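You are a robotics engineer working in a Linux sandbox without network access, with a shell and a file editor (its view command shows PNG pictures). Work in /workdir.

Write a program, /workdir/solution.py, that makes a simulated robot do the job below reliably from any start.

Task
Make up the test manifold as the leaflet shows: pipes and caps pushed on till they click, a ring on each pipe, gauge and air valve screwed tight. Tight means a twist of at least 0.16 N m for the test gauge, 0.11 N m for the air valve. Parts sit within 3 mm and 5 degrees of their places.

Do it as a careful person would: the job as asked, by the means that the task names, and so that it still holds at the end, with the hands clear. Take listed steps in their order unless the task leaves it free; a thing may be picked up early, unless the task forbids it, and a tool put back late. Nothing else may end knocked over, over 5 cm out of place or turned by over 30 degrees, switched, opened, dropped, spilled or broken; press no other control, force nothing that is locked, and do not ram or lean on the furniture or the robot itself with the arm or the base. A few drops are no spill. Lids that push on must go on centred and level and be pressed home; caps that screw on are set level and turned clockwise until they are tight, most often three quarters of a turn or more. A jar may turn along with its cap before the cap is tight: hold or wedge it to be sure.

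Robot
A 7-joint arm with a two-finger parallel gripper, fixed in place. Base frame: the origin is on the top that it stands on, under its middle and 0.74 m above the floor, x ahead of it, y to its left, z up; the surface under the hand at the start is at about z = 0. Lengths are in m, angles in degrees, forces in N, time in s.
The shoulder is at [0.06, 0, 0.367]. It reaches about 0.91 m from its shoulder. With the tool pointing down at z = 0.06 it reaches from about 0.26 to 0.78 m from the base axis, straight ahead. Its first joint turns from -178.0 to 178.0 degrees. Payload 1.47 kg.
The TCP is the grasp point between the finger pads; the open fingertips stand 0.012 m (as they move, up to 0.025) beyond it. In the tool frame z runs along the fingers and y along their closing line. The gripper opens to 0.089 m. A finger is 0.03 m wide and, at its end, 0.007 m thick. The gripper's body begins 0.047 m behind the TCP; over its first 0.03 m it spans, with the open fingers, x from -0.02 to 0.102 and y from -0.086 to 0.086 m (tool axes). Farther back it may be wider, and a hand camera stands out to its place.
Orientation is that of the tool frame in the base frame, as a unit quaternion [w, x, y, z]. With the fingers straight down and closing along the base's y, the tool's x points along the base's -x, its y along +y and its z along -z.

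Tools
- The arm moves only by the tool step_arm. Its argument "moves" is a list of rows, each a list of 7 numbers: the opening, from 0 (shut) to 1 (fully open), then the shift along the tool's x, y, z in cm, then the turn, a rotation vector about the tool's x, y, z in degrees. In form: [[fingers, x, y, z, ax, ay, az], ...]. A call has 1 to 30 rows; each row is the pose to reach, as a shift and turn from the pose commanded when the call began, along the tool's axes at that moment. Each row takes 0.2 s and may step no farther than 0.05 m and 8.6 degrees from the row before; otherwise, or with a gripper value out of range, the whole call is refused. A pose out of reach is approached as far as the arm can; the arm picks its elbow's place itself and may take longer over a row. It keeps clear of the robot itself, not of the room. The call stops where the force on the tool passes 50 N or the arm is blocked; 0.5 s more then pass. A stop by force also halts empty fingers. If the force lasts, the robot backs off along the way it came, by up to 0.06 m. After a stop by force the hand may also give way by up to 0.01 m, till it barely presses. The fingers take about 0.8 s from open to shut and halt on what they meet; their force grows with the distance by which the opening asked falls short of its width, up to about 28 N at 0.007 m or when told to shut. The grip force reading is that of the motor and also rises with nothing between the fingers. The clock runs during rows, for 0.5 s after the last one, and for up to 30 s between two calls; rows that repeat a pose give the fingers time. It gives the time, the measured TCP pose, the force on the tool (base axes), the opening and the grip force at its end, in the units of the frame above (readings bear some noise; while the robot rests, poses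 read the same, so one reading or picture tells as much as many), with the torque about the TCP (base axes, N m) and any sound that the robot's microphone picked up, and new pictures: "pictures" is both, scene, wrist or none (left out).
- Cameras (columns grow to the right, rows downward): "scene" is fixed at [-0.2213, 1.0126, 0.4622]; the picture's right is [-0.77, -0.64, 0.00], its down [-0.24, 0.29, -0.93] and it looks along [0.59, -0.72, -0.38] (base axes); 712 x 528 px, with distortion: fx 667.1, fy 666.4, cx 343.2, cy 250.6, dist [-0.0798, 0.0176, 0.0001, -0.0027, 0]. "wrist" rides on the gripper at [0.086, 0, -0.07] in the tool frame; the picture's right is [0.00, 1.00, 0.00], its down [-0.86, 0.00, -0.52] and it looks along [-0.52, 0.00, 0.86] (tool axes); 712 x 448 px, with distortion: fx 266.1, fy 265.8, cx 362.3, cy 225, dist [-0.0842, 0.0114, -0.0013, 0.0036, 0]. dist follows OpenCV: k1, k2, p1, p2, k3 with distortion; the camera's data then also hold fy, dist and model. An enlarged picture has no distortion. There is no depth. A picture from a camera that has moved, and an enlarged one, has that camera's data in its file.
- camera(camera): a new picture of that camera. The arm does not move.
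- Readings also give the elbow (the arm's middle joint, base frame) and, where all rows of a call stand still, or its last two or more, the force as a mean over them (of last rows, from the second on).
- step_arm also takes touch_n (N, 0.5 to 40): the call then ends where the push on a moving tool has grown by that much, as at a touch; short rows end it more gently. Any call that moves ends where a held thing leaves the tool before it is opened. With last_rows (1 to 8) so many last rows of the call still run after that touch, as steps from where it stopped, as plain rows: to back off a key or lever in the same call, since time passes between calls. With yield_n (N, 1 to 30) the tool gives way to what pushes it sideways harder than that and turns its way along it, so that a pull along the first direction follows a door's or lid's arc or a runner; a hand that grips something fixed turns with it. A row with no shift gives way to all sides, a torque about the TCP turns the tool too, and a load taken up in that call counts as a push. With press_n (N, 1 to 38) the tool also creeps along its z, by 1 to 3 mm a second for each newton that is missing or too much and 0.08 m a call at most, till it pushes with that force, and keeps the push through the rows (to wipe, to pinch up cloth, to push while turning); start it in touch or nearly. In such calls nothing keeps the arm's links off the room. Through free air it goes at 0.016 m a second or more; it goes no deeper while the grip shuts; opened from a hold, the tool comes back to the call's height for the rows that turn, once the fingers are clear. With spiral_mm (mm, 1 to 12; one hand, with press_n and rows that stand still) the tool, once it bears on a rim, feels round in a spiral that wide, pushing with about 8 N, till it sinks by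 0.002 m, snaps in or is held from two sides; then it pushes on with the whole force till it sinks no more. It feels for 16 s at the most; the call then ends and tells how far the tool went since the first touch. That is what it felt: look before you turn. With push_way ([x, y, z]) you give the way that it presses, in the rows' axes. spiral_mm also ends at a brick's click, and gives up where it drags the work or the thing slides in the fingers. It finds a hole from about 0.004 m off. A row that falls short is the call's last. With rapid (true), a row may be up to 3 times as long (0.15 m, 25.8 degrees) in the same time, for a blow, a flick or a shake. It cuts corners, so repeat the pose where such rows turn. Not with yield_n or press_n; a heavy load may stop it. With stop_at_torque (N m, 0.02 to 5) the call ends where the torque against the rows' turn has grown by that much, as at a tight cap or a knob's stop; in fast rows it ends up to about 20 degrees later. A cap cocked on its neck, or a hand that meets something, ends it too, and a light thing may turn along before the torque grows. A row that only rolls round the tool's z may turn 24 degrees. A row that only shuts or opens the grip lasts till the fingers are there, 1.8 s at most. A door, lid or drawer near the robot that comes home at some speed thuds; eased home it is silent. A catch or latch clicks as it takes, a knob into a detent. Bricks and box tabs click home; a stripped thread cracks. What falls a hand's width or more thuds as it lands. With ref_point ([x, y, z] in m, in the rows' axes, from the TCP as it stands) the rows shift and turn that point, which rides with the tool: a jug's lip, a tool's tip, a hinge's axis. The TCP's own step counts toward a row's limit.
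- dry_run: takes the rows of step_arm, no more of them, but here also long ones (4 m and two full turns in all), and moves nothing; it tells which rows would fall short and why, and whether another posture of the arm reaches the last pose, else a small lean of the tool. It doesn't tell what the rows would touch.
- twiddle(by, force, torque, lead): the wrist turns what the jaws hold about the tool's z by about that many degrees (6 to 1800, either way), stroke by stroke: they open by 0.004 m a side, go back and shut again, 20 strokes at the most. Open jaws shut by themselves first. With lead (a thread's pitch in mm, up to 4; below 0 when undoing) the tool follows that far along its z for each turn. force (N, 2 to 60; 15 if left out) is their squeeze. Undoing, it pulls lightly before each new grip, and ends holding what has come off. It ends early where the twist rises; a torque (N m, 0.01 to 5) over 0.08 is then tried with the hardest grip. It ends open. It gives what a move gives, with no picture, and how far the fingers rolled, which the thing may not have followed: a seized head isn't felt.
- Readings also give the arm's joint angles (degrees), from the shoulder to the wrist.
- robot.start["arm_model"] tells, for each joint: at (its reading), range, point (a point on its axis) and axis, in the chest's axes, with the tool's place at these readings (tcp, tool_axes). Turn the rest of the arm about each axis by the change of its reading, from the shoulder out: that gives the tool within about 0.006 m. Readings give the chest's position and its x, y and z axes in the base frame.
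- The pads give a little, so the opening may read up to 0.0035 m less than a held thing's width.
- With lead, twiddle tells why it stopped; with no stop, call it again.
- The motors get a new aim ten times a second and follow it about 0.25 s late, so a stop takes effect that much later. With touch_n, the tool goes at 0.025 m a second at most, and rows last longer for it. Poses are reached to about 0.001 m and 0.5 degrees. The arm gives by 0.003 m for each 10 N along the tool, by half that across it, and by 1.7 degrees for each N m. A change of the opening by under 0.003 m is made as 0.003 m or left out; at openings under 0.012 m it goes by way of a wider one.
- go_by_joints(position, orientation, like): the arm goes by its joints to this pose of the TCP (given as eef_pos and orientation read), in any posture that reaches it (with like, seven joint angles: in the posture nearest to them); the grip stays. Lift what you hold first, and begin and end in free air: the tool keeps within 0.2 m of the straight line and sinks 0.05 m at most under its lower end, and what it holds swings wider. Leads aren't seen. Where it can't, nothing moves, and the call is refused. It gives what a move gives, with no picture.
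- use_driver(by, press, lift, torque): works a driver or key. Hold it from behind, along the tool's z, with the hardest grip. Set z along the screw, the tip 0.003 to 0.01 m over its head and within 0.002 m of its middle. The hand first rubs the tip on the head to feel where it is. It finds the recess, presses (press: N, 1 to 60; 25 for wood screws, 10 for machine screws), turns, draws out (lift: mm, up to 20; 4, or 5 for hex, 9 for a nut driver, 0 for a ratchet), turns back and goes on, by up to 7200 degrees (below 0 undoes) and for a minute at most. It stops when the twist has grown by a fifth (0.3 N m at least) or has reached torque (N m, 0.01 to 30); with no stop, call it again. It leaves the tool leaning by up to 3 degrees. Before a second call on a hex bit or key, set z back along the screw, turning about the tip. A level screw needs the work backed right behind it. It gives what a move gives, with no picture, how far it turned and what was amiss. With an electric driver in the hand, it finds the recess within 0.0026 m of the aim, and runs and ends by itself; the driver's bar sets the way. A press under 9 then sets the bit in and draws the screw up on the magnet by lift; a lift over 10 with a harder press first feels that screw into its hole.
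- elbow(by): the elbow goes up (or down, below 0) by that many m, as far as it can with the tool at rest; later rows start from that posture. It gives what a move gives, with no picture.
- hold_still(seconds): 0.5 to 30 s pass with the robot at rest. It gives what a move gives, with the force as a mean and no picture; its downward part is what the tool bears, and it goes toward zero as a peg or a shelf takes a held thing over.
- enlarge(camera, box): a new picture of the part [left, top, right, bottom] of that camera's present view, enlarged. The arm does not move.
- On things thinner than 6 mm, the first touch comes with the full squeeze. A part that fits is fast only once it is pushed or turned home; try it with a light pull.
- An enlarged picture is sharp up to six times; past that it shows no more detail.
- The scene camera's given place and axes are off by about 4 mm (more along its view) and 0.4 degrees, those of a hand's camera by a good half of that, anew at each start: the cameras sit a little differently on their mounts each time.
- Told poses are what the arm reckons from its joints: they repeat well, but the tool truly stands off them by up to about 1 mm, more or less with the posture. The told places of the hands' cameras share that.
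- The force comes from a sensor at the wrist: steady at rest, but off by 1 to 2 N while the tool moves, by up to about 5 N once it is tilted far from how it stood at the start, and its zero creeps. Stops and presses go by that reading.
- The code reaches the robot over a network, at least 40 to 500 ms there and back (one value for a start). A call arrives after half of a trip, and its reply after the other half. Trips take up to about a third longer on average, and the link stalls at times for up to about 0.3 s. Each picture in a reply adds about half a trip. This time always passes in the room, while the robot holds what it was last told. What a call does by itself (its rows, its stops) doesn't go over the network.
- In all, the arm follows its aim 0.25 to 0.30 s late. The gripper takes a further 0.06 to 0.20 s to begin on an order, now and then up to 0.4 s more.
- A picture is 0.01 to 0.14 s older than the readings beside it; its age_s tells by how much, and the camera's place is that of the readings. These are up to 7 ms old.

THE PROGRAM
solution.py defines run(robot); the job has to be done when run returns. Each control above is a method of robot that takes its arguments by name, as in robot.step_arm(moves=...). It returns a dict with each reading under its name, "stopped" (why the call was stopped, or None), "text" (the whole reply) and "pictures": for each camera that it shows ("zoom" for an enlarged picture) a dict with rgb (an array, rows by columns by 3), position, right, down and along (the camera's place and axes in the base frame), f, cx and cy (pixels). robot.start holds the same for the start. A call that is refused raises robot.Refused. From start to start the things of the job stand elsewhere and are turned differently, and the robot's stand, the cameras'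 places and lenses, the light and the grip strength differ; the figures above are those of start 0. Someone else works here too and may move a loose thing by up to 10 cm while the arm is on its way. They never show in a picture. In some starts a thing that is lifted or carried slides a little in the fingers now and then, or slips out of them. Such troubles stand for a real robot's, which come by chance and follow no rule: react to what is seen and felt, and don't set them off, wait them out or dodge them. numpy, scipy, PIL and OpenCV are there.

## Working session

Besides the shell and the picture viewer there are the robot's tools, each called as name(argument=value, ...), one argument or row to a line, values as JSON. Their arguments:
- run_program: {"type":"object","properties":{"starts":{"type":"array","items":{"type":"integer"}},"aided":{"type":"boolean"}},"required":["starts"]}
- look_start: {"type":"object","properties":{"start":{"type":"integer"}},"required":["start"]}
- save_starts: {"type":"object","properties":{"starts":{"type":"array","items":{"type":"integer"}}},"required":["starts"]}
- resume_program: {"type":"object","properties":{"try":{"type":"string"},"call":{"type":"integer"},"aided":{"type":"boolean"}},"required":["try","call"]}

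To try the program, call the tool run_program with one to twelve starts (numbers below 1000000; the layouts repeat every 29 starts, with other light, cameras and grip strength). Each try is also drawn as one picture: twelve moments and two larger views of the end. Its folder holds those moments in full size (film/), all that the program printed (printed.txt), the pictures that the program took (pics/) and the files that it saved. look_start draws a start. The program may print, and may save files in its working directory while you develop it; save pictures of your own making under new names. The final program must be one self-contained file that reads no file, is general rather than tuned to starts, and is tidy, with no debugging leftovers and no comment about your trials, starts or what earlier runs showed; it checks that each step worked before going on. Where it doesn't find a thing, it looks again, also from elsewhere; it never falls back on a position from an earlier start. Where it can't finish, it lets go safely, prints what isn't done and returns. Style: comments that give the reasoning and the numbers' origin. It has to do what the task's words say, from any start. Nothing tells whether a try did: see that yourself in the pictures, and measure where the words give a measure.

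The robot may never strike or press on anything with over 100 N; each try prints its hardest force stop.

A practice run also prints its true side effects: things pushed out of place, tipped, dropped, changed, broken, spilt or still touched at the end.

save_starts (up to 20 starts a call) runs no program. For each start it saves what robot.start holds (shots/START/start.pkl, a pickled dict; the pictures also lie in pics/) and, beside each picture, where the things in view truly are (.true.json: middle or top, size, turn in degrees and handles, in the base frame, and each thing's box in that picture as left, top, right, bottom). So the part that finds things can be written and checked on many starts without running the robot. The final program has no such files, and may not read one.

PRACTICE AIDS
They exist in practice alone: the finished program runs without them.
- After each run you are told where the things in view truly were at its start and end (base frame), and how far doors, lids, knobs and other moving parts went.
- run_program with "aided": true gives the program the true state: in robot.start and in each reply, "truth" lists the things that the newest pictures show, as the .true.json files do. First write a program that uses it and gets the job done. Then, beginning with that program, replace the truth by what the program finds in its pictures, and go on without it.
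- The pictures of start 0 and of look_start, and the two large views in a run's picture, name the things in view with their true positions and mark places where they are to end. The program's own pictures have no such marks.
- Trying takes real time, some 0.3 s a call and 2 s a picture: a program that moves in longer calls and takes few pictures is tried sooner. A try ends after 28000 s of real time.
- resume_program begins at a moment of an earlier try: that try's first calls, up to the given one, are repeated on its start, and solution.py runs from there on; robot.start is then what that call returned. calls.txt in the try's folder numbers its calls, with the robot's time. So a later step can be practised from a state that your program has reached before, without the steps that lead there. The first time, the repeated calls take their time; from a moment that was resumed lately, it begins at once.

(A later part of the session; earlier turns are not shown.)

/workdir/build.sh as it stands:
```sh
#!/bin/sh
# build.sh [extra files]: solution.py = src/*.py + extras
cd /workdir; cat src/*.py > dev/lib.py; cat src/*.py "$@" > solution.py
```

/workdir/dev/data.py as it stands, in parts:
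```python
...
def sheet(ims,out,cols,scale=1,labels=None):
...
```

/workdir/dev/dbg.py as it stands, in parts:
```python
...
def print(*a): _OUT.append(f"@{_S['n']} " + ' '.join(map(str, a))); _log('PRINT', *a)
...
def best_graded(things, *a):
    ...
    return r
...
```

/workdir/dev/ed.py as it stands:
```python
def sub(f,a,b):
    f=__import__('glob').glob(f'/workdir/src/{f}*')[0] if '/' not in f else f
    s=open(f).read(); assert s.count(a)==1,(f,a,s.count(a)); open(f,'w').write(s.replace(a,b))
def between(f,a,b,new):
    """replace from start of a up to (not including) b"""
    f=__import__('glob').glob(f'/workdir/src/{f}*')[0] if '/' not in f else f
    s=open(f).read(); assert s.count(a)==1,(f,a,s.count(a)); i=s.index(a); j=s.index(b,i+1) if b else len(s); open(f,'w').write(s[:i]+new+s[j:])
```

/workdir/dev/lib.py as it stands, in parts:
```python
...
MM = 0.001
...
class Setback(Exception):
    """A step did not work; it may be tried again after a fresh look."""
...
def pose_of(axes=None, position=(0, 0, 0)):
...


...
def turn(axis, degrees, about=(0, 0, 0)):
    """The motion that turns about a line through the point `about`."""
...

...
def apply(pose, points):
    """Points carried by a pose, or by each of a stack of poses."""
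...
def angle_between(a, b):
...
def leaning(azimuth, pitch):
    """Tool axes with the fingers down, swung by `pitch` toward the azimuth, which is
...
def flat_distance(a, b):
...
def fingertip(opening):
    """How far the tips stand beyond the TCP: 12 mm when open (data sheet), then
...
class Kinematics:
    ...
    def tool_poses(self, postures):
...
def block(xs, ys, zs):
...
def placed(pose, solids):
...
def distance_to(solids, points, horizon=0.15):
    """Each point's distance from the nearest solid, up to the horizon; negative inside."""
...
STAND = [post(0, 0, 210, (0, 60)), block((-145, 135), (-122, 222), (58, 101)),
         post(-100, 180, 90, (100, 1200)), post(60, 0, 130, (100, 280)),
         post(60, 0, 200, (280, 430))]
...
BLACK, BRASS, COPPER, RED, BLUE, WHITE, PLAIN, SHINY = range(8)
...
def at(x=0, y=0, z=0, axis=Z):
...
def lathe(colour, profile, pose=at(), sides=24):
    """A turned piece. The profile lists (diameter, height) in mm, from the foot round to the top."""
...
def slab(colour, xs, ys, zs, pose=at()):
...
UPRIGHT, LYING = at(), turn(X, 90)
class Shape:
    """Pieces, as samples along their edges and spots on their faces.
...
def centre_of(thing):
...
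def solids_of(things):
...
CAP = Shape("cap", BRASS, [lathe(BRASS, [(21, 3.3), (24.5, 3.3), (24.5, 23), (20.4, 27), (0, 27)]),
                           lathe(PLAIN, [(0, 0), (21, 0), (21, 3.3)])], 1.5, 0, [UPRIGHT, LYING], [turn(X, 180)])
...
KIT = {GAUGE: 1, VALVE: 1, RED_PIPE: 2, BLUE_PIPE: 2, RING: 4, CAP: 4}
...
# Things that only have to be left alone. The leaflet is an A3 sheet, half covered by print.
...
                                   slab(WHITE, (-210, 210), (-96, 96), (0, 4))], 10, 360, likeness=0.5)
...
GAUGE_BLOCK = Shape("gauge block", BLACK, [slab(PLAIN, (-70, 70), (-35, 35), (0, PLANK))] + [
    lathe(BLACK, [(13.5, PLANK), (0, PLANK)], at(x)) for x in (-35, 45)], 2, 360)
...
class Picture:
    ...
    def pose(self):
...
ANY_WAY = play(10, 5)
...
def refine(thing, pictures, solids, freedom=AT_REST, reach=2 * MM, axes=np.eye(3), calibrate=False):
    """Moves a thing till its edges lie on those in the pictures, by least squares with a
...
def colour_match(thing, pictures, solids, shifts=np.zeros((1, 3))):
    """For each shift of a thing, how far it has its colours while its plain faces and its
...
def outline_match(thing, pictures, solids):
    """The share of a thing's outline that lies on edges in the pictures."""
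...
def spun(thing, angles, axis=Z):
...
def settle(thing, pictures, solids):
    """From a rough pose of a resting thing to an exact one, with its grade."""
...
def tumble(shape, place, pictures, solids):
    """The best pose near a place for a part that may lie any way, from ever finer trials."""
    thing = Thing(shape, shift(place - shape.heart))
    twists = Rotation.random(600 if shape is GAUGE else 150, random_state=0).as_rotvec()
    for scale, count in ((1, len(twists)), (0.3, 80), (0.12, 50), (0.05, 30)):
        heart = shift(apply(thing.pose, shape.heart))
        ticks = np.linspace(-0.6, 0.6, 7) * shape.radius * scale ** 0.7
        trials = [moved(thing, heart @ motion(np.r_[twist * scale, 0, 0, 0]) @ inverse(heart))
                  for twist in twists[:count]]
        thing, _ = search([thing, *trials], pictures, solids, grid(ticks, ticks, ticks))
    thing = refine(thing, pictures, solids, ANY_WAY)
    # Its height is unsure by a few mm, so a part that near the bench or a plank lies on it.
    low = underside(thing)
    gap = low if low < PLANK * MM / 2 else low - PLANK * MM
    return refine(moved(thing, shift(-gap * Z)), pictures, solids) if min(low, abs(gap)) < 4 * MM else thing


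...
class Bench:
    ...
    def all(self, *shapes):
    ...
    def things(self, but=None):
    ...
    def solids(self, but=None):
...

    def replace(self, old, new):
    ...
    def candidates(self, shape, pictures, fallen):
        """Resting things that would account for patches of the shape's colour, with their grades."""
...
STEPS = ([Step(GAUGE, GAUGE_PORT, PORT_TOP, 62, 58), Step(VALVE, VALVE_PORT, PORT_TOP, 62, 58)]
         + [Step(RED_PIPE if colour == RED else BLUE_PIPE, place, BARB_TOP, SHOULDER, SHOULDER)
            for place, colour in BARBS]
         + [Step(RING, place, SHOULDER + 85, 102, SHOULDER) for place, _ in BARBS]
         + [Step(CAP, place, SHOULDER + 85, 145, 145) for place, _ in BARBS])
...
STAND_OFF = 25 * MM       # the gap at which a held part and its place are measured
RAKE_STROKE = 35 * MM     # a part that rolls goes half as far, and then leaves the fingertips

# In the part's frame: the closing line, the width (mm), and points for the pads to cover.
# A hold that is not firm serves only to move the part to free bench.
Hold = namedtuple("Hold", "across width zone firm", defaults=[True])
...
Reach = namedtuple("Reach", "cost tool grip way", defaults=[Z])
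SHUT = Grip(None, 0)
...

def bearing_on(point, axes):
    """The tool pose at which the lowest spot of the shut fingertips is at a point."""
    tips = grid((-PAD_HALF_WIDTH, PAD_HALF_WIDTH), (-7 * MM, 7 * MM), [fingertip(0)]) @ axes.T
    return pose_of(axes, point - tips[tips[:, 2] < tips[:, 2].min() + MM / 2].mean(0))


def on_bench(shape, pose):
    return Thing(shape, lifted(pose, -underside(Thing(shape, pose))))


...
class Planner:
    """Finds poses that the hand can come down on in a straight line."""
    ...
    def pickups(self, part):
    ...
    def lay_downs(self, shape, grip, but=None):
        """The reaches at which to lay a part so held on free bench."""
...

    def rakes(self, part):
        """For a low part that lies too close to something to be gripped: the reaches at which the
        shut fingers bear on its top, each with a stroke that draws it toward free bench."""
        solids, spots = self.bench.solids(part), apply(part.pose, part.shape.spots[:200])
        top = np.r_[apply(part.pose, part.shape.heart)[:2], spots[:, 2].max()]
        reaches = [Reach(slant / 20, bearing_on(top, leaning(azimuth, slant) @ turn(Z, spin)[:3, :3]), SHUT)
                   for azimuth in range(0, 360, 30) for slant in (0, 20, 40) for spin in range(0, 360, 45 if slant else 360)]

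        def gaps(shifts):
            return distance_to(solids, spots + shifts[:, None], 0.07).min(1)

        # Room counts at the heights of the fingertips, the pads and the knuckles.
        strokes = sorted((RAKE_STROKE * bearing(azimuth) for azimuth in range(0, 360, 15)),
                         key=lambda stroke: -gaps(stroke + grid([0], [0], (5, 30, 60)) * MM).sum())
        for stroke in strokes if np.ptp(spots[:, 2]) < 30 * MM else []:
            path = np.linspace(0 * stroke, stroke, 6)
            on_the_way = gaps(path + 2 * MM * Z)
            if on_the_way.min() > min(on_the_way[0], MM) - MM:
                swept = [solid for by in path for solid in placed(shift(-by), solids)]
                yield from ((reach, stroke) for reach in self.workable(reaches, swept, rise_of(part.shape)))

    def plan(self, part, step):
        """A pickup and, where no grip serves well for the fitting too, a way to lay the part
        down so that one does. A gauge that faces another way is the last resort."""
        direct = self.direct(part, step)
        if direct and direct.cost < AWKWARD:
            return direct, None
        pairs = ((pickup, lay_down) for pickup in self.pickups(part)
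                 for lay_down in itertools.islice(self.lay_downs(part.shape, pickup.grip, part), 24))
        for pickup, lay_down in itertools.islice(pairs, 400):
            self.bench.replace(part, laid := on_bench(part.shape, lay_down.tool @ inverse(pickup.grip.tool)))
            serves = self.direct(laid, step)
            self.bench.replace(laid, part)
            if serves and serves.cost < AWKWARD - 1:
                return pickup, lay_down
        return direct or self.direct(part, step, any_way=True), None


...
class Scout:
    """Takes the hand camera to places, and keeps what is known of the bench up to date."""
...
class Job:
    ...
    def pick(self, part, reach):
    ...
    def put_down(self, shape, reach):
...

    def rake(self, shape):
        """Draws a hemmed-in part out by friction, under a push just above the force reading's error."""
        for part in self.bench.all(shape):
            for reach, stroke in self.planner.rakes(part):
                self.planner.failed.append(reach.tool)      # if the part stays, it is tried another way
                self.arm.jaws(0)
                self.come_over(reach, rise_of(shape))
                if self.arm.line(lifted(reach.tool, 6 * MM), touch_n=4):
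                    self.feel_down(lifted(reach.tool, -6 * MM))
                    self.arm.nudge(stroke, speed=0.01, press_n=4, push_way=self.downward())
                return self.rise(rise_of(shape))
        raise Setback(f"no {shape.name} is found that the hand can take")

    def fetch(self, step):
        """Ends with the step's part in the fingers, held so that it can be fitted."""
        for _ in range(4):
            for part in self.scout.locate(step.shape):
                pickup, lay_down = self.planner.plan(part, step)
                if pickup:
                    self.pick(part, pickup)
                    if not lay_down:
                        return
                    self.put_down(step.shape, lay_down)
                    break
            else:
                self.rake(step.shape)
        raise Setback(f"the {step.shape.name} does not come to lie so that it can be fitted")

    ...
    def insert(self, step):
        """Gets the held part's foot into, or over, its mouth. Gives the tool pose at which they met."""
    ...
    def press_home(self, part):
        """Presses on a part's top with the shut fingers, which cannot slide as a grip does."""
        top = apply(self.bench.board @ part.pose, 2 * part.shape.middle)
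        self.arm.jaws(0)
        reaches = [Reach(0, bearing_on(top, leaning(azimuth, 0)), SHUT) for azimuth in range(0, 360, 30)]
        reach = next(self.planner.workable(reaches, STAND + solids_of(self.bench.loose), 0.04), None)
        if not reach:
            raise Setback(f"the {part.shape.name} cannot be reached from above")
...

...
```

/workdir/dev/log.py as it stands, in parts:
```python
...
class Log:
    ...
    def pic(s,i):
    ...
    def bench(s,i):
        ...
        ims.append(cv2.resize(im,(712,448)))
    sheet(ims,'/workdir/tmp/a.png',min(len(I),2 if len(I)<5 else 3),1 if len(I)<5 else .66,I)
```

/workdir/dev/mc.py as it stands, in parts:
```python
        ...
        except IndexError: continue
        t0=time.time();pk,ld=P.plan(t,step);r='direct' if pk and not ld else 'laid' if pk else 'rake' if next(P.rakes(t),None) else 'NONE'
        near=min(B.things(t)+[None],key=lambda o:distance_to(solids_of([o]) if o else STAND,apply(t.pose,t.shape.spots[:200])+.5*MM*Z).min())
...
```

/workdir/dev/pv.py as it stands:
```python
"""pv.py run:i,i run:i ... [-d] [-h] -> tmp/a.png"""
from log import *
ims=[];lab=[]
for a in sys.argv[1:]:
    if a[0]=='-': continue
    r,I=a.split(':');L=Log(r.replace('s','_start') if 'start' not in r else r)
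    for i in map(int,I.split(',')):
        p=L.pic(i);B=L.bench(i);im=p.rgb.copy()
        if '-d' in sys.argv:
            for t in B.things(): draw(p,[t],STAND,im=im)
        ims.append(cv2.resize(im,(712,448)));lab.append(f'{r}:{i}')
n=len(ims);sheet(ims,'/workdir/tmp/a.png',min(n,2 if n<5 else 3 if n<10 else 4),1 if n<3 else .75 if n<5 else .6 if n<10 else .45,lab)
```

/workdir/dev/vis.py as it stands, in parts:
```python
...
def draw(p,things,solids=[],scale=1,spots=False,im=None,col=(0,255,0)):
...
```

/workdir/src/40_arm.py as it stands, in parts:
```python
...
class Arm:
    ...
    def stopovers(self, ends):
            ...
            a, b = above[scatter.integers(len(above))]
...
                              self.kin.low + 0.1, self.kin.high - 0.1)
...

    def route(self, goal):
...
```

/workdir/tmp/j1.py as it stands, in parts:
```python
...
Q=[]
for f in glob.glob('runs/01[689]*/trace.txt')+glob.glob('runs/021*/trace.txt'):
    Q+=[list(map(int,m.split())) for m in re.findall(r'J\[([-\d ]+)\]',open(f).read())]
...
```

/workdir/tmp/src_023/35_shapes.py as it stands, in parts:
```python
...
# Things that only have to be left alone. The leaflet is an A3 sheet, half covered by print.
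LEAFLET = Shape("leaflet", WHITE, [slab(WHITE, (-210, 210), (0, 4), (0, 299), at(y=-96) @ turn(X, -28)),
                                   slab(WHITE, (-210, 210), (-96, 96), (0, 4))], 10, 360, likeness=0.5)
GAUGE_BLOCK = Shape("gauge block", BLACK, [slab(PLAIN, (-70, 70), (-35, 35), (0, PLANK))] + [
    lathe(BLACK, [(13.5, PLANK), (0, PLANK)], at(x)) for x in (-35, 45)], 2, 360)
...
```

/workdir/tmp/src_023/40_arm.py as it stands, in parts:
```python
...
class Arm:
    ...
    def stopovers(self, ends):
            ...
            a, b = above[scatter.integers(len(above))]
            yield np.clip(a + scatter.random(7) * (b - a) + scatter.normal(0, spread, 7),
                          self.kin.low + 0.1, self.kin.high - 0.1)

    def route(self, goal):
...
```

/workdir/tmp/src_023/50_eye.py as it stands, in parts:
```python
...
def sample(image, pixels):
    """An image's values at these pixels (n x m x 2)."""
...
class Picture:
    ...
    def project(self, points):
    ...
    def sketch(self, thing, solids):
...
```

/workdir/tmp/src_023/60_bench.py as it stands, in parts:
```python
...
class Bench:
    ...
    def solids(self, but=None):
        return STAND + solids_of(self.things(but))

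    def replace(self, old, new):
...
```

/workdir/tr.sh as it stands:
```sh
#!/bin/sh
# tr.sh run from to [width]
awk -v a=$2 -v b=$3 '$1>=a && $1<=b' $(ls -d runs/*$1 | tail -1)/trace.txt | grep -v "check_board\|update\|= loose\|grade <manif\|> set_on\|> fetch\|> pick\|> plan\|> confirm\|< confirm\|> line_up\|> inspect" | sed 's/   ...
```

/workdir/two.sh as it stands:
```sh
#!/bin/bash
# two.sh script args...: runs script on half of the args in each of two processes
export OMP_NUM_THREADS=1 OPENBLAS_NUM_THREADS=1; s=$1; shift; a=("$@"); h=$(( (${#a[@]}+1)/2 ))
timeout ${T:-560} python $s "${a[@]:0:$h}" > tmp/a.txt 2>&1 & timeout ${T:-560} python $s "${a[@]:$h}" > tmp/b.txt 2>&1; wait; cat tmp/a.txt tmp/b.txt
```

```bash
cd /workdir && PYTHONPATH=dev python - <<'EOF'
from ed import *
sub('60','''        return STAND + solids_of(self.things(but))
''','''        props = [solid for leaflet in self.all(LEAFLET) if leaflet is not but for solid in placed(leaflet.pose, PROPS)]
        return STAND + props + solids_of(self.things(but))
''')
sub('35','''LEAFLET = Shape("leaflet", WHITE, [slab(WHITE, (-210, 210), (0, 4), (0, 299), at(y=-96) @ turn(X, -28)),
                                   slab(WHITE, (-210, 210), (-96, 96), (0, 4))], 10, 360, likeness=0.5)
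''','''SHEET = at(y=-96) @ turn(X, -28)
LEAFLET = Shape("leaflet", WHITE, [slab(WHITE, (-210, 210), (0, 4), (0, 299), SHEET),
                                   slab(WHITE, (-210, 210), (-96, 96), (0, 4))], 10, 360, likeness=0.5)
PROPS = placed(SHEET, [block((-210, 210), (4, 110), (60, 299))])       # the room for the fins behind it
''')
sub('40','''            yield np.clip(a + scatter.random(7) * (b - a) + scatter.normal(0, spread, 7),
                          self.kin.low + 0.1, self.kin.high - 0.1)
''','''            posture = np.clip(a + scatter.random(7) * (b - a) + scatter.normal(0, spread, 7),
                              self.kin.low + 0.1, self.kin.high - 0.1)
            if self.kin.tool_poses(posture[None])[0, 2, 3] < 0.65:       # the room overhead is not known
                yield posture
''')
EOF
./build.sh dev/dbg.py dev/drop.py
cat > tmp/r5.py <<'EOF'
import sys; sys.path.insert(0,'dev')
from log import *
import time
np.set_printoptions(suppress=True,linewidth=200)
r,I,sh=sys.argv[1].split(':');a,b=map(int,I.split('-'));sh=getattr(lib,sh)
L=Log(r.replace('s','_start'));pics=[L.pic(j) for j in range(a,b+1)];B=L.bench(b)
tu=lib.tumble
def t2(shape,place,views,solids):
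    t0=time.time();t=tu(shape,place,views,solids);print('place',(place*1000).round(),len(views),'->',(centre_of(t)*1000).round(),round(angle_between(t.pose[:3,2],Z)),'col %.2f out %.2f'%(colour_match(t,views,solids)[0],outline_match(t,views,solids)),'%.0fs'%(time.time()-t0),flush=True);return t
lib.tumble=t2
C=sorted(B.candidates(sh,pics,True),key=lambda p:-p[0])
for m,t in C[:4]: print(round(m,2),(centre_of(t)*1000).round(),round(angle_between(t.pose[:3,2],Z)),'overlap',(distance_to(B.solids(),apply(t.pose,sh.spots[:200]))<-MM/2).mean())
ims=[]
for p in pics[:4]:
    im=p.rgb.copy();C and draw(p,[C[0][1]],STAND,im=im);ims.append(cv2.resize(im,(712,448)))
sheet(ims,'/workdir/tmp/a.png',2,.8,list(range(a,b+1)))
EOF
export OMP_NUM_THREADS=1 OPENBLAS_NUM_THREADS=1; timeout 500 python tmp/r5.py 025s4:16-19:GAUGE
```

```text
place [ 302. -333.   32.] 4 -> [ 310. -321.   35.] 132 col 0.63 out 0.40 27s
place [ 382. -443.    4.] 4 -> [ 379. -401.   30.] 48 col -0.19 out 0.13 27s
place [ 382. -387.   12.] 4 -> [ 380. -385.   37.] 28 col -0.20 out 0.23 27s
place [ 302. -354.   68.] 4 -> [ 310. -321.   36.] 134 col 0.60 out 0.40 31s
0.23 [ 310. -321.   35.] 132 overlap 0.0
0.21 [ 310. -321.   36.] 134 overlap 0.0
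0.08 [ 307. -321.   12.] 90 overlap 0.085
0.07 [ 325. -326.   22.] 75 overlap 0.065
```

View /workdir/tmp/a.png

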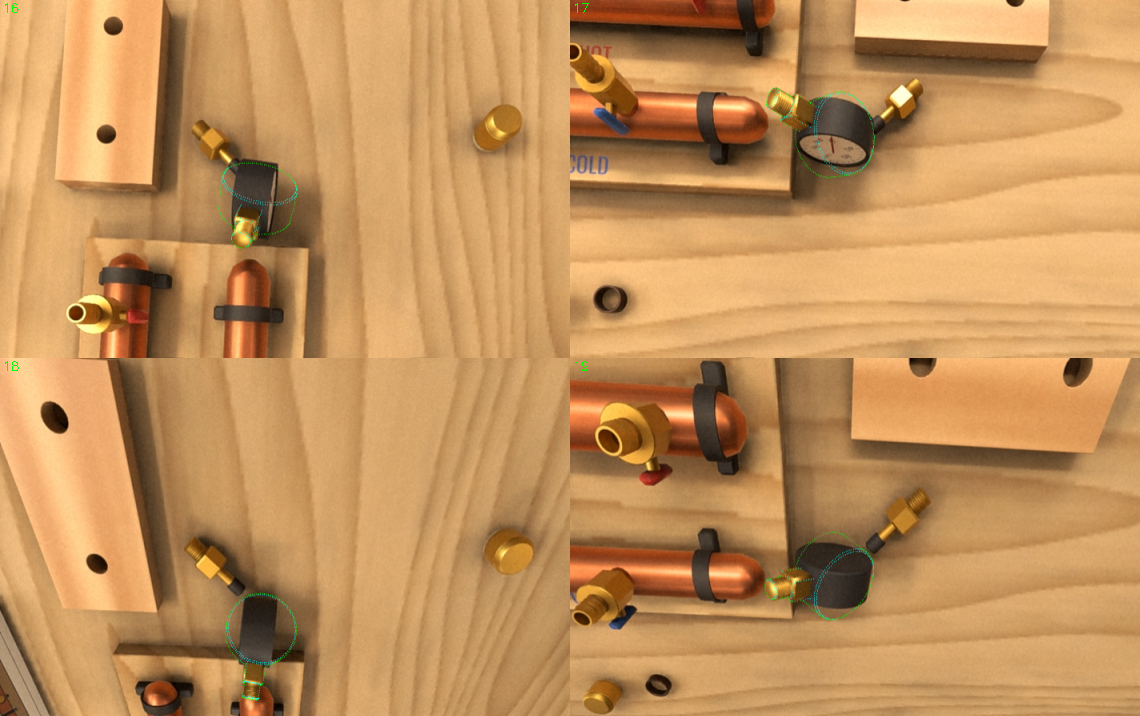

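```bash
cd /workdir && grep -n "PROPS" src/*.py | cut -c1-90
```

```text
src/35_shapes.py:154:PROPS = placed(SHEET, [block((-210, 210), (4, 110), (60, 299))])     
src/60_bench.py:34:        props = [solid for leaflet in self.all(LEAFLET) if leaflet is n
```

```bash
cd /workdir && PYTHONPATH=dev python - <<'EOF'
from ed import *
sub('55','''    thing = refine(thing, pictures, solids, ANY_WAY)
    # Its height''','''    # Colours tell little about a part's spin round its own axis; its edges do.
    starts = spun(thing, range(0, shape.fold or 1, 15), thing.pose[:3, 2])
    _, thing = best_graded([refine(start, pictures, solids, ANY_WAY, 3 * MM) for start in starts], pictures, solids)
    thing = refine(thing, pictures, solids, ANY_WAY)
    # Its height''')
EOF
./build.sh dev/dbg.py dev/drop.py
cat >> tmp/r5.py <<'EOF'
A=L.arm;S=Scout.__new__(Scout);S.bench=B;S.explored=True;A.obstacles=S.obstacles;A.posture=L.P[b]['posture'];A.pose=L.P[b]['tool']
t=C[0][1];B.loose.append(t);pk,ld=Planner(A,B).plan(t,[s for s in STEPS if s not in B.fitted and s.shape is sh][0]);print('plan',pk and (round(pk.cost,1),pk.grip.width),ld and round(ld.cost,1))
EOF
export OMP_NUM_THREADS=1 OPENBLAS_NUM_THREADS=1; timeout 500 python tmp/r5.py 025s4:16-19:GAUGE
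```

```text
place [ 302. -333.   32.] 4 -> [ 312. -321.   35.] 135 col 0.55 out 0.88 31s
place [ 382. -443.    4.] 4 -> [ 381. -401.   32.] 45 col -0.25 out 0.22 30s
place [ 382. -387.   12.] 4 -> [ 380. -384.   37.] 26 col -0.20 out 0.23 28s
place [ 302. -354.   68.] 4 -> [ 312. -321.   35.] 135 col 0.55 out 0.88 29s
0.44 [ 312. -321.   35.] 135 overlap 0.0
0.44 [ 312. -321.   35.] 135 overlap 0.0
0.08 [ 307. -321.   12.] 90 overlap 0.085
0.07 [ 325. -326.   22.] 75 overlap 0.065
plan None None
```

```bash
cd /workdir && ./tr.sh 025_start2 505 552 150 | grep -v " \. J\|\. pic\|> look \|circle_round\|> sees\|< sees\| 2r \[ *[0-9.]* -\?0. " | head -40; cd dev; python tru.py 025s2 RED_PIPE 490 790 | cut -c1-160 | head -12
```

```text
513 < plan (None None)
513 > rake red pipe
517 . 7r [ 0. 10.4 -0. ] {'touch_n': 4} [141. 302.9 46.3] F [ 0.5 -0.4 0.4] Tz 0.0 w 0.0 
518 . 9r [ 0. 1.2 -0. ] {'touch_n': 4} [140.9 303.2 39.7] F [ 0.5 -0.7 0.3] Tz 0.0 w 0.0 STOP  7: touch 
519 . 19r [0. 0. 0.] {'press_n': 4} [131.7 336.9 39.8] F [ 0.9 -0.7 0.7] Tz 0.01 w 0.0 
520 . 11r [ 0. -11. 0.] [131.4 336.3 149.5] F [ 0.5 -0.2 0.1] Tz 0.0 w 0.0 
523 < plan (None None)
523 > rake red pipe
527 . 7r [ 0. 10.4 0. ] {'touch_n': 4} [141.2 303. 45.9] F [ 0.9 -0.4 -0.1] Tz 0.01 w 0.0 
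528 . 9r [0. 1.2 0. ] {'touch_n': 4} [140.9 302.8 39.7] F [ 0.5 -0.3 0.3] Tz 0.0 w 0.0 STOP  6: touch 
529 . 19r [ 0. -0.01 0. ] {'press_n': 4} [131.7 336.5 39.5] F [ 1.4 -2.5 3.8] Tz 0.01 w 0.0 
530 . 11r [ 0. -11. -0.] [131.8 336.1 149. ] F [ 0.7 -0.4 -0.3] Tz 0.01 w 0.0 
533 < plan (None None)
533 > rake red pipe
537 . 7r [ 0. 10.4 -0. ] {'touch_n': 4} [140.7 303.5 45.8] F [ 0.4 -0.2 -0.1] Tz 0.01 w 0.0 
538 . 9r [ 0. 1.2 -0. ] {'touch_n': 4} [141. 303.2 39.7] F [ 0.6 -0.4 0.5] Tz 0.0 w 0.0 STOP  6: touch 
539 . 19r [ 0. -0.01 0. ] {'press_n': 4} [131.3 337.8 39.6] F [0.5 0. 0.8] Tz 0.0 w 0.0 
540 . 11r [ 0. -11. 0.] [131.6 336.8 149.3] F [ 0.5 -0.4 -0.2] Tz 0.01 w 0.0 
543 < plan (None None)
543 > rake red pipe
547 . 7r [ 0. 10.4 0. ] {'touch_n': 4} [140.6 304.7 45.9] F [ 0.6 -0.6 0.1] Tz 0.0 w 0.0 
548 . 9r [0. 1.2 0. ] {'touch_n': 4} [140.5 304.7 39.8] F [ 0.6 -0.4 0.4] Tz 0.0 w 0.0 STOP  6: touch 
549 . 19r [ 0. -0. -0.] {'press_n': 4} [131.6 338.7 39.7] F [ 0.8 -0.5 0.2] Tz 0.0 w 0.0 
550 . 11r [ 0. -11. -0.] [131.7 338. 149.7] F [ 0.6 -0.8 -0.3] Tz 0.0 w 0.0 
550 ! fetch the red pipe does not come to lie so that it can be fitted
550 PRINT red pipe: the red pipe does not come to lie so that it can be fitted
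550 > regroup [red pipe (115, 40)]
550 > clear_hand red pipe
551 . 7r [ 0. -7.03 -0. ] [131.7 337.3 219.7] F [ 0.8 -0.4 -0.2] Tz 0.0 w 0.0 
551 > find_board
pic 76 call 495 new true [(141, 302, 8, 90), (290, 245, 125, 0)] | known cm []
pic 81 call 513 new true [] | known cm [[14, 30, 1]]
pic 91 call 581 new true [(140, 305, 8, 90)] | known cm =
pic 93 call 601 new true [] | known cm [[14, 31, 1]]
pic 100 call 639 new true [(137, 309, 8, 90)] | known cm =
pic 101 call 649 new true [(133, 314, 8, 90)] | known cm =
pic 102 call 659 new true [] | known cm [[13, 31, 1]]
pic 111 call 717 new true [(132, 317, 8, 90)] | known cm [[13, 32, 1]]
pic 112 call 728 new true [(130, 320, 8, 90)] | known cm =
pic 119 call 764 new true [(27, 372, 8, 90)] | known cm [[3, 37, 1]]
pic 121 call 776 new true [(290, 155, 167, 180)] | known cm []
pic 122 call 786 new true [(290, 155, 126, 180)] | known cm =
```

```bash
cd /workdir && PYTHONPATH=dev python - <<'EOF'
from ed import *
between('70','''    def rakes(self, part):''','''    def plan(self, part, step):''','''    def removals(self, part):
        """Pickups, each with ways to lay the part down again on free bench."""
        return ((pickup, lay_down) for pickup in self.pickups(part)
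                for lay_down in itertools.islice(self.lay_downs(part.shape, pickup.grip, part), 24))

''')
between('70','''        pairs = ((pickup, lay_down)''','''            self.bench.replace(part, laid''','''        for pickup, lay_down in itertools.islice(self.removals(part), 400):
''')
between('70','RAKE_STROKE =','\n# In the part','')
between('90','''    def rake(self, shape):''','''    def fetch(self, step):''','''    def make_room(self, shape):
        """Puts aside the part that is nearest to one which cannot be taken, within the hand's span."""
        neighbours = [(flat_distance(centre_of(part), centre_of(other)), other)
                      for part in self.bench.all(shape) for other in self.bench.all(*KIT) if other is not part]
        for distance, other in sorted(neighbours, key=lambda pair: pair[0]):
            for pickup, lay_down in self.planner.removals(other) if distance < 0.09 else []:
                self.pick(other, pickup)
                return self.put_down(other.shape, lay_down)
        raise Setback(f"no {shape.name} is found that the hand can take")

''')
sub('90','self.rake(step.shape)','self.make_room(step.shape)')
between('70','def bearing_on(point, axes):','def on_bench(','')
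sub('90','''        reaches = [Reach(0, bearing_on(top, leaning(azimuth, 0)), SHUT) for azimuth in range(0, 360, 30)]
''','''        reaches = [Reach(0, pose_of(leaning(azimuth, 0), top + fingertip(0) * Z), SHUT)
                   for azimuth in range(0, 360, 30)]
''')
sub('/workdir/dev/mc.py',"'rake' if next(P.rakes(t),None) else 'NONE'","'NONE'")
EOF
./build.sh dev/dbg.py dev/drop.py
./tr.sh 025_start1 1270 1310 170 | grep -v " \. J\|\. pic\|> look \|circle_round\|> sees\|< sees\| 2r \[ *[0-9.]* -\?0. -\?0. *\] *\[\|sight_in\|> sink\|> holds" | head -44; cd dev; python tru.py 025s1 CAP 1251 1860 | cut -c1-100 | head -30
```

```text
2816.2 pic 251 [228, 39, 495, 206]
2816.2 plan ((0.052 P[ 144.6 -261.1 27.4]z[ 0. 0. -1.]x-60 G24 [ -0. -0. 1000.]) None)
2820.6 J[-71 -1 -1 168 0 13 -12] [ 144.6 -260.8 97.8] F [-0.5 -0.1 0.9] Tz 0.02 w 36.4 
2821.9 pic 252 [301, 175, 420, 250]
2821.9 <cap [ 144.2 -261.6 0. ] tilt0.0 yaw0.0> 0.37
2827.9 5r [ 0.41 7. -0. ] {'touch_n': 5} [ 144.1 -261.6 27.5] F [-0.5 -0.1 0.7] Tz 0.01 w 36.4 
2832.4 7r [ 0.19 -7. -0. ] [ 143.8 -261.5 97.3] F [-0.4 -0.2 0.3] Tz 0.0 w 24.8 
2832.4 insert [cap (-20, -40)]
2834.0 J[-70 -16 -3 166 -1 30 -12] [ 146.8 -271.8 157.7] F [-0.3 -0.2 0.5] Tz 0.0 w 24.8 
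2837.9 J[ -94 8 51 130 -9 45 -156] [ 390.7 -307.4 219.8] F [-0.4 -0.1 0.7] Tz 0.01 w 24.8 
2839.3 pic 253 [243, 194, 478, 342]
2841.2 2r [ 0.19 -0.02 0.14] [ 389.7 -308.9 219.3] F [-0.6 0. 0.9] Tz 0.01 w 24.8 
2841.2 line_up P[ 390. -308.9 194.8]z[-0. -0. -1.]x120
2841.2 slip_over [cap (-20, -40)] P[ 390. -308.9 194.8]z[-0. -0. -1.]x120 4
2841.2 sink [cap (-20, -40)] P[ 390. -308.9 194.8]z[-0. -0. -1.]x120
2845.8 30r [0.19 4.74 0. ] {'touch_n': 4} [ 390.1 -308.7 194.6] F [-0.5 -0.1 1.3] Tz 0.01 w 24.8 STOP  19: touch 
2845.8 sink 0.000
2863.3 2r [ 0.19 0. -0. ] {'press_n': 8, 'spiral_mm': 4} [ 390.5 -308.9 194.5] F [-0.8 -0. 8.6] Tz 0.02 w 24.8 
2863.3 holds_fast
2865.1 4r [ 0.19 -0.15 -0. ] [ 391. -307.7 194.5] F [-1.3 -2.2 5.9] Tz 0.02 w 24.8 
2866.8 4r [ 0.19 -0.15 -0. ] [ 391.1 -307.3 194.5] F [-0.7 -1.8 3.9] Tz 0.01 w 24.8 
2868.4 4r [ 0.19 -0.15 -0. ] [ 390.6 -305.1 194.4] F [-0.3 -0.5 1.5] Tz 0.01 w 24.8 
2870.1 4r [ 0.19 -0.15 0. ] [ 390.6 -304.9 195.3] F [-0.3 -0.1 0.2] Tz 0.0 w 24.8 
2871.8 4r [ 0.19 -0.15 0. ] [ 390.4 -304.8 197.3] F [-0.5 -0.1 0.5] Tz 0.01 w 24.8 
2871.8 holds_fast False
2871.8 slip_over False
2873.4 3r [ 0.19 -2.25 0. ] [ 390.7 -305. 219.5] F [-0.4 0.1 0.3] Tz 0.01 w 24.8 
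2873.4 pic 254 [134, 48, 502, 279]
2873.4 pic 255 [248, 197, 475, 341]
2876.3 2r [ 0.19 -0.02 0. ] [ 389.7 -309.6 220.6] F [-0.5 0.3 0.7] Tz 0.01 w 24.8 
2876.3 pic 256 [243, 191, 481, 341]
2878.2 line_up P[ 390. -309. 194.8]z[-0. -0. -1.]x121
2878.2 slip_over [cap (-20, -40)] P[ 390. -309. 194.8]z[-0. -0. -1.]x121 7
2878.2 sink [cap (-20, -40)] P[ 390. -309. 194.8]z[-0. -0. -1.]x121
2882.9 30r [0.19 4.74 0. ] {'touch_n': 4} [ 390.4 -309.5 194.6] F [-0.6 0. 1.1] Tz 0.01 w 24.8 STOP  19: touch 
2882.9 sink 0.000
2900.4 2r [0.19 0. 0. ] {'press_n': 8, 'spiral_mm': 7} [ 388.8 -303.6 194.5] F [-0.8 -0.3 8.5] Tz 0.02 w 24.8 
2900.4 holds_fast
2902.1 4r [ 0.19 -0.15 -0. ] [ 389.2 -303.2 194.5] F [-2.8 -1.7 6.8] Tz 0.02 w 24.8 
2903.7 4r [ 0.19 -0.15 -0. ] [ 390. -301.9 194.3] F [-1.1 -1.3 3.7] Tz 0.02 w 24.8 
2905.4 4r [ 0.19 -0.15 -0. ] [ 389.6 -301. 194.5] F [-0. -0.2 1.6] Tz 0.02 w 24.8 
2907.2 4r [ 0.19 -0.15 0. ] [ 389.3 -301.1 196.2] F [-0.3 -0.2 0.5] Tz 0.01 w 24.8 
2908.9 4r [ 0.19 -0.15 0. ] [ 389.4 -301. 198. ] F [-0.5 -0.3 0.5] Tz 0.01 w 24.8 
2908.9 holds_fast False
pic 246 call 1255 new true [] | known cm []
pic 251 call 1271 new true [] | known cm [[14, -26, 1]]
pic 253 call 1283 new true [] | known cm []
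pic 258 call 1316 new true [] | known cm [[49, -13, 1]]
pic 269 call 1344 new true [] | known cm [[49, -12, 1]]
pic 270 call 1347 new true [] | known cm []
pic 289 call 1407 new true [] | known cm [[22, -1, 1]]
pic 291 call 1424 new true [] | known cm [[49, -15, 1]]
pic 292 call 1428 new true [] | known cm [[47, -16, 1], [49, -13, 1]]
pic 293 call 1436 new true [] | known cm [[49, -13, 1]]
pic 297 call 1469 new true [] | known cm [[39, -17, 1], [49, -13, 1]]
pic 308 call 1497 new true [] | known cm [[39, -17, 1], [49, -12, 1]]
pic 309 call 1500 new true [] | known cm [[39, -17, 1]]
pic 315 call 1526 new true [] | known cm []
pic 320 call 1557 new true [] | known cm [[49, -13, 1]]
pic 331 call 1585 new true [] | known cm [[49, -12, 1]]
pic 332 call 1589 new true [] | known cm [[48, -12, 1]]
pic 333 call 1597 new true [] | known cm []
pic 338 call 1629 new true [] | known cm [[49, -13, 1]]
pic 350 call 1661 new true [] | known cm [[48, -13, 1]]
pic 351 call 1669 new true [] | known cm []
pic 356 call 1701 new true [] | known cm [[49, -13, 1]]
pic 368 call 1733 new true [] | known cm [[48, -12, 1]]
pic 369 call 1741 new true [] | known cm []
pic 388 call 1807 new true [] | known cm [[43, -24, 1]]
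pic 390 call 1824 new true [] | known cm [[49, -13, 1]]
pic 392 call 1837 new true [] | known cm []
```

```bash
cd /workdir/dev && export OMP_NUM_THREADS=1 OPENBLAS_NUM_THREADS=1; python pv.py 025s1:247,251,252,253,269,289,292,390,391
```

```text
(no output)
```

View /workdir/tmp/a.png

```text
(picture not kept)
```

```bash
cd /workdir; PYTHONPATH=dev python - <<'EOF'
from ed import *
between('35','CAP = Shape("cap"','THREADED = ','''CAP = Shape("cap", BRASS, [lathe(BRASS, [(21, 3.3), (24.5, 3.3), (24.5, 23), (20.4, 27), (0, 27)]),
                           lathe(PLAIN, [(16.4, 0), (22, 0), (22, 3.3)]), lathe(SHINY, [(0, 0), (16.4, 0)])],
            1.5, 0, [UPRIGHT, LYING], [turn(X, 180)])
''')
EOF
./build.sh dev/dbg.py dev/drop.py
cat > tmp/r6.py <<'EOF'
import sys; sys.path.insert(0,'dev')
from log import *
for r in sys.argv[1:]:
    L=Log(r.replace('s','_start'));out=[]
    lines=open(L.dir+'/trace.txt').read().split('\n');last=None;I=[]
    for l in lines:
        if '. pic' in l: last=int(l.split('. pic')[1].split()[0])
        if '> plan <cap' in l: I.append((last,np.array(l.split('[')[1].split(']')[0].split(),float)/1000))
    for i,pl in I:
        p=L.pic(i);B=L.bench(i+1);t=min(B.all(CAP),key=lambda t:np.linalg.norm(t.pose[:3,3]-pl));sol=B.solids(t)
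        T=[x['tilt'] for x in L.P[i]['truth'] or [] if 'cap' in x['name'] and flat_distance(x['centre'],centre_of(t))<.01]
        g=[settle(u,[p],sol)[0] for u in (t,*spun(t,[180],np.cross(t.pose[:3,2],X+.3*Y+.0*Z) if abs(t.pose[2,2])>.7 else Z))]
        out.append(f"{i}:{angle_between(t.pose[:3,2],Z):.0f}/{T[0] if T else '?'} {g[0]:.2f}v{g[1]:.2f}")
    print(r,' | '.join(out),flush=True)
EOF
./two.sh tmp/r6.py 025s0 025s1 025s2 025s4 023s48 023s49 023s50 023s51 023s52 023s53 023s54 023s55
```

```text
025s0 187:0/0 0.81v0.30 | 194:0/0 0.82v0.35 | 201:0/0 0.82v0.40 | 208:0/0 0.72v0.33 | 215:90/90 0.82v0.35 | 217:90/90 0.45v0.67 | 224:90/90 0.66v0.47
025s1 209:0/? 0.78v0.36 | 216:0/? 0.64v0.27 | 223:0/? 0.38v0.25 | 230:0/? 0.63v0.29 | 237:0/? 0.42v0.25 | 244:90/? 0.78v0.38 | 251:0/? 0.38v0.30 | 289:90/? 0.84v0.67 | 291:0/? 0.44v0.44 | 313:0/? 0.37v0.30 | 331:0/? 0.50v0.33 | 349:0/? 0.51v0.35 | 367:0/? 0.41v0.37 | 388:90/? 0.80v0.59 | 390:90/? 0.65v0.41
025s2 294:0/0 0.85v0.42 | 301:0/0 0.80v0.44 | 308:0/0 0.79v0.37 | 315:0/0 0.71v0.26 | 322:90/90 0.64v0.57 | 323:90/90 0.66v0.62 | 330:90/90 0.68v0.62 | 336:90/90 0.67v0.57 | 343:90/90 0.70v0.47
025s4 354:0/0 0.69v0.31 | 361:0/0 0.79v0.38 | 368:0/0 0.74v0.30 | 375:0/180 0.51v0.62 | 392:90/88 0.64v0.38 | 394:0/180 0.52v0.57 | 411:90/90 0.65v0.50 | 418:0/180 0.48v0.61 | 425:90/90 0.75v0.47
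023s48 98:0/0 0.76v0.34 | 105:0/0 0.78v0.36 | 112:0/0 0.82v0.31 | 119:0/0 0.68v0.35
023s49 82:0/0 0.80v0.38 | 89:0/0 0.84v0.35 | 96:0/0 0.80v0.35 | 103:0/0 0.77v0.35
023s50 118:0/0 0.83v0.41 | 125:0/0 0.82v0.32 | 132:0/0 0.80v0.37 | 139:0/0 0.92v0.43
023s51 77:0/0 0.81v0.41 | 84:0/0 0.82v0.43 | 91:0/0 0.90v0.45 | 98:0/0 0.84v0.40
023s52 113:0/0 0.78v0.38 | 120:0/0 0.82v0.38 | 126:0/0 0.88v0.47 | 133:0/0 0.82v0.35 | 140:0/0 0.81v0.37 | 146:0/0 0.81v0.37
023s53 91:0/0 0.82v0.35 | 98:0/0 0.97v0.37 | 105:0/0 0.70v0.28 | 112:0/0 0.81v0.38 | 119:90/90 0.92v0.47
023s54 79:0/0 0.90v0.52 | 86:0/0 0.82v0.38 | 93:0/0 0.87v0.44 | 100:0/0 0.89v0.39
023s55 77:0/0 0.77v0.27 | 84:0/0 0.75v0.32 | 91:0/0 0.99v0.44 | 98:0/0 0.80v0.40
```

```bash
cd /workdir && sed -n '1,/def patches/p' src/50_eye.py | grep -v '^$' | sed -n '/def tones/,$p' | head -48; python - <<'EOF'
s=open('/workdir/tmp/r6.py').read()
i=s.index("        g=[settle");j=s.index("    print(r,")
s=s[:i]+'''        def pale(u):
            u=refine(u,[p],sol);k=p.sketch(u,sol);o=[]
            for c in (PLAIN,BRASS):
                q=k.spots[k.colours==c]
                if len(q)<2: o.append(np.nan);continue
                v=sample(p.rgb.astype(np.float32),p.project(apply(u.pose,q))[None])[0];o.append(np.median(v[:,2]/v[:,0]))
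            return '%.2f-%.2f(%d)'%(*o,(k.colours==PLAIN).sum())
        g=[pale(u) for u in (t,*spun(t,[180],np.cross(t.pose[:3,2],X+.3*Y+.0*Z) if abs(t.pose[2,2])>.7 else Z))]
        if r[:3]=='025' and abs(t.pose[2,2])>.7 and T==[0] and len(out): continue
        out.append(f"{i}:{angle_between(t.pose[:3,2],Z):.0f}/{T[0] if T else '?'} {g[0]} v {g[1]}".replace('0.','.'))
'''+s[j:]
open('/workdir/tmp/r7.py','w').write(s)
EOF
./two.sh tmp/r7.py 025s0 025s1 025s2 025s4 023s48 023s51 023s54
```

```text
    def tones(self):
        """Logarithms of the colours, in which an edge is as strong in shade as in light."""
        return np.log(cv2.GaussianBlur(self.rgb.astype(np.float32), (0, 0), 0.7) + 10)
    @cached_property
    def colours(self):
        """How well each pixel fits each colour (0 to 1). Colours are judged against the
        bench's wood, which cancels the light; each ramp lies in the gap between two of them."""
        r, g, b = np.moveaxis(self.tones - self.eye.wood, 2, 0)
        redder, yellower = r - g, g - b
        brass = ramp(np.minimum(yellower, yellower - 2 * redder + 0.08), 0.12, 0.26)
        red = ramp(redder - np.maximum(yellower, 0), 0.42, 0.6)
        blue = ramp(redder + yellower, -0.55, -0.72)
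        dark = ramp(r, -0.45, -0.72)
        copper = ramp(redder - yellower / 2, 0.08, 0.18) * ramp(yellower, 0, 0.08) * (1 - red)
        grey = ramp(redder + yellower, -0.15, -0.25) * ramp(redder - yellower, -0.02, 0.04)
        white = grey * (1 - blue) * (1 - dark)
        black = dark * (1 - brass) * (1 - red) * (1 - blue)
        return np.dstack([black, brass, copper, red, blue, white]).astype(np.float16)
    def colour_at(self, points, colours):
        u, v = np.moveaxis(np.clip(self.project(points) + 0.5, 0, self.size - 1).astype(int), -1, 0)
        return self.colours[v, u, colours].astype(np.float32)
    def project(self, points):
        local = (points - self.pose[:3, 3]) @ self.pose[:3, :3]
        return self.f * local[..., :2] / np.maximum(local[..., 2:], MM) + self.centre
    def on_level(self, pixels, z):
        """Where the pixels' rays meet a level plane."""
        rays = np.c_[(pixels - self.centre) / self.f, np.ones(len(pixels))] @ self.pose[:3, :3].T
        return self.pose[:3, 3] + rays * (z - self.pose[2, 3]) / np.minimum(rays[:, 2:], -0.01)
    def shows(self, points, solids):
        inside = (np.abs(self.project(points) - self.size / 2) < self.size / 2 - 3).all(1)
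        return inside & ~crossings(solids + self.fingers, points, self.pose[:3, 3]).any(0)
    def patches(self, shape, solids):
025s0 187:0/0 .29-.22(3) v .23-.19(54) | 215:90/90 .54-.20(18) v .21-.22(19) | 217:90/90 .22-.22(19) v .55-.20(19) | 224:90/90 .53-.21(58) v .21-.25(17)
025s1 209:0/? .22-.21(3) v .21-.19(53) | 216:0/? .26-.21(2) v .22-.21(51) | 223:0/? .30-.21(2) v .22-.18(53) | 230:0/? .29-.19(3) v .20-.19(54) | 237:0/? .21-.20(2) v .21-.18(55) | 244:90/? .53-.20(18) v .20-.22(21) | 251:0/? .16-.20(2) v .55-.20(55) | 289:90/? .53-.19(19) v .21-.19(19) | 291:0/? .14-.20(5) v .55-.19(54) | 313:0/? .15-.19(3) v .52-.19(54) | 331:0/? .17-.17(5) v .56-.17(54) | 349:0/? .18-.16(5) v .52-.17(54) | 367:0/? .50-.17(4) v .58-.17(54) | 388:90/? .57-.19(19) v .17-.20(19) | 390:90/? .56-.20(19) v .21-.23(19)
025s2 294:0/0 .31-.25(2) v .26-.24(52) | 322:90/90 .60-.24(40) v .19-.24(18) | 323:90/90 .59-.23(21) v .18-.26(18) | 330:90/90 .60-.23(45) v .18-.24(18) | 336:90/90 .60-.24(33) v .19-.25(19) | 343:90/90 .60-.25(57) v .23-.31(19)
025s4 354:0/0 .22-.19(2) v .20-.16(55) | 375:0/180 .29-.19(3) v .53-.20(55) | 392:90/88 .55-.21(18) v .16-.24(58) | 394:0/180 .32-.19(2) v .51-.19(52) | 411:90/90 .61-.23(21) v .21-.25(18) | 418:0/180 .35-.18(2) v .51-.18(52) | 425:90/90 .51-.19(17) v .15-.23(58)
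023s48 98:0/0 nan-.26(0) v .27-.19(52) | 105:0/0 nan-.25(0) v .26-.16(52) | 112:0/0 .26-.20(3) v .22-.18(54) | 119:0/0 nan-.25(0) v .25-.17(52)
023s51 77:0/0 .29-.23(2) v .24-.20(54) | 84:0/0 nan-.25(0) v .23-.29(54) | 91:0/0 .36-.21(8) v .24-.15(52) | 98:0/0 .27-.23(4) v .24-.20(54)
023s54 79:0/0 .24-.20(10) v .24-.15(54) | 86:0/0 .26-.22(4) v .23-.19(54) | 93:0/0 .28-.23(3) v .24-.20(52) | 100:0/0 .29-.22(3) v .24-.19(52)
```

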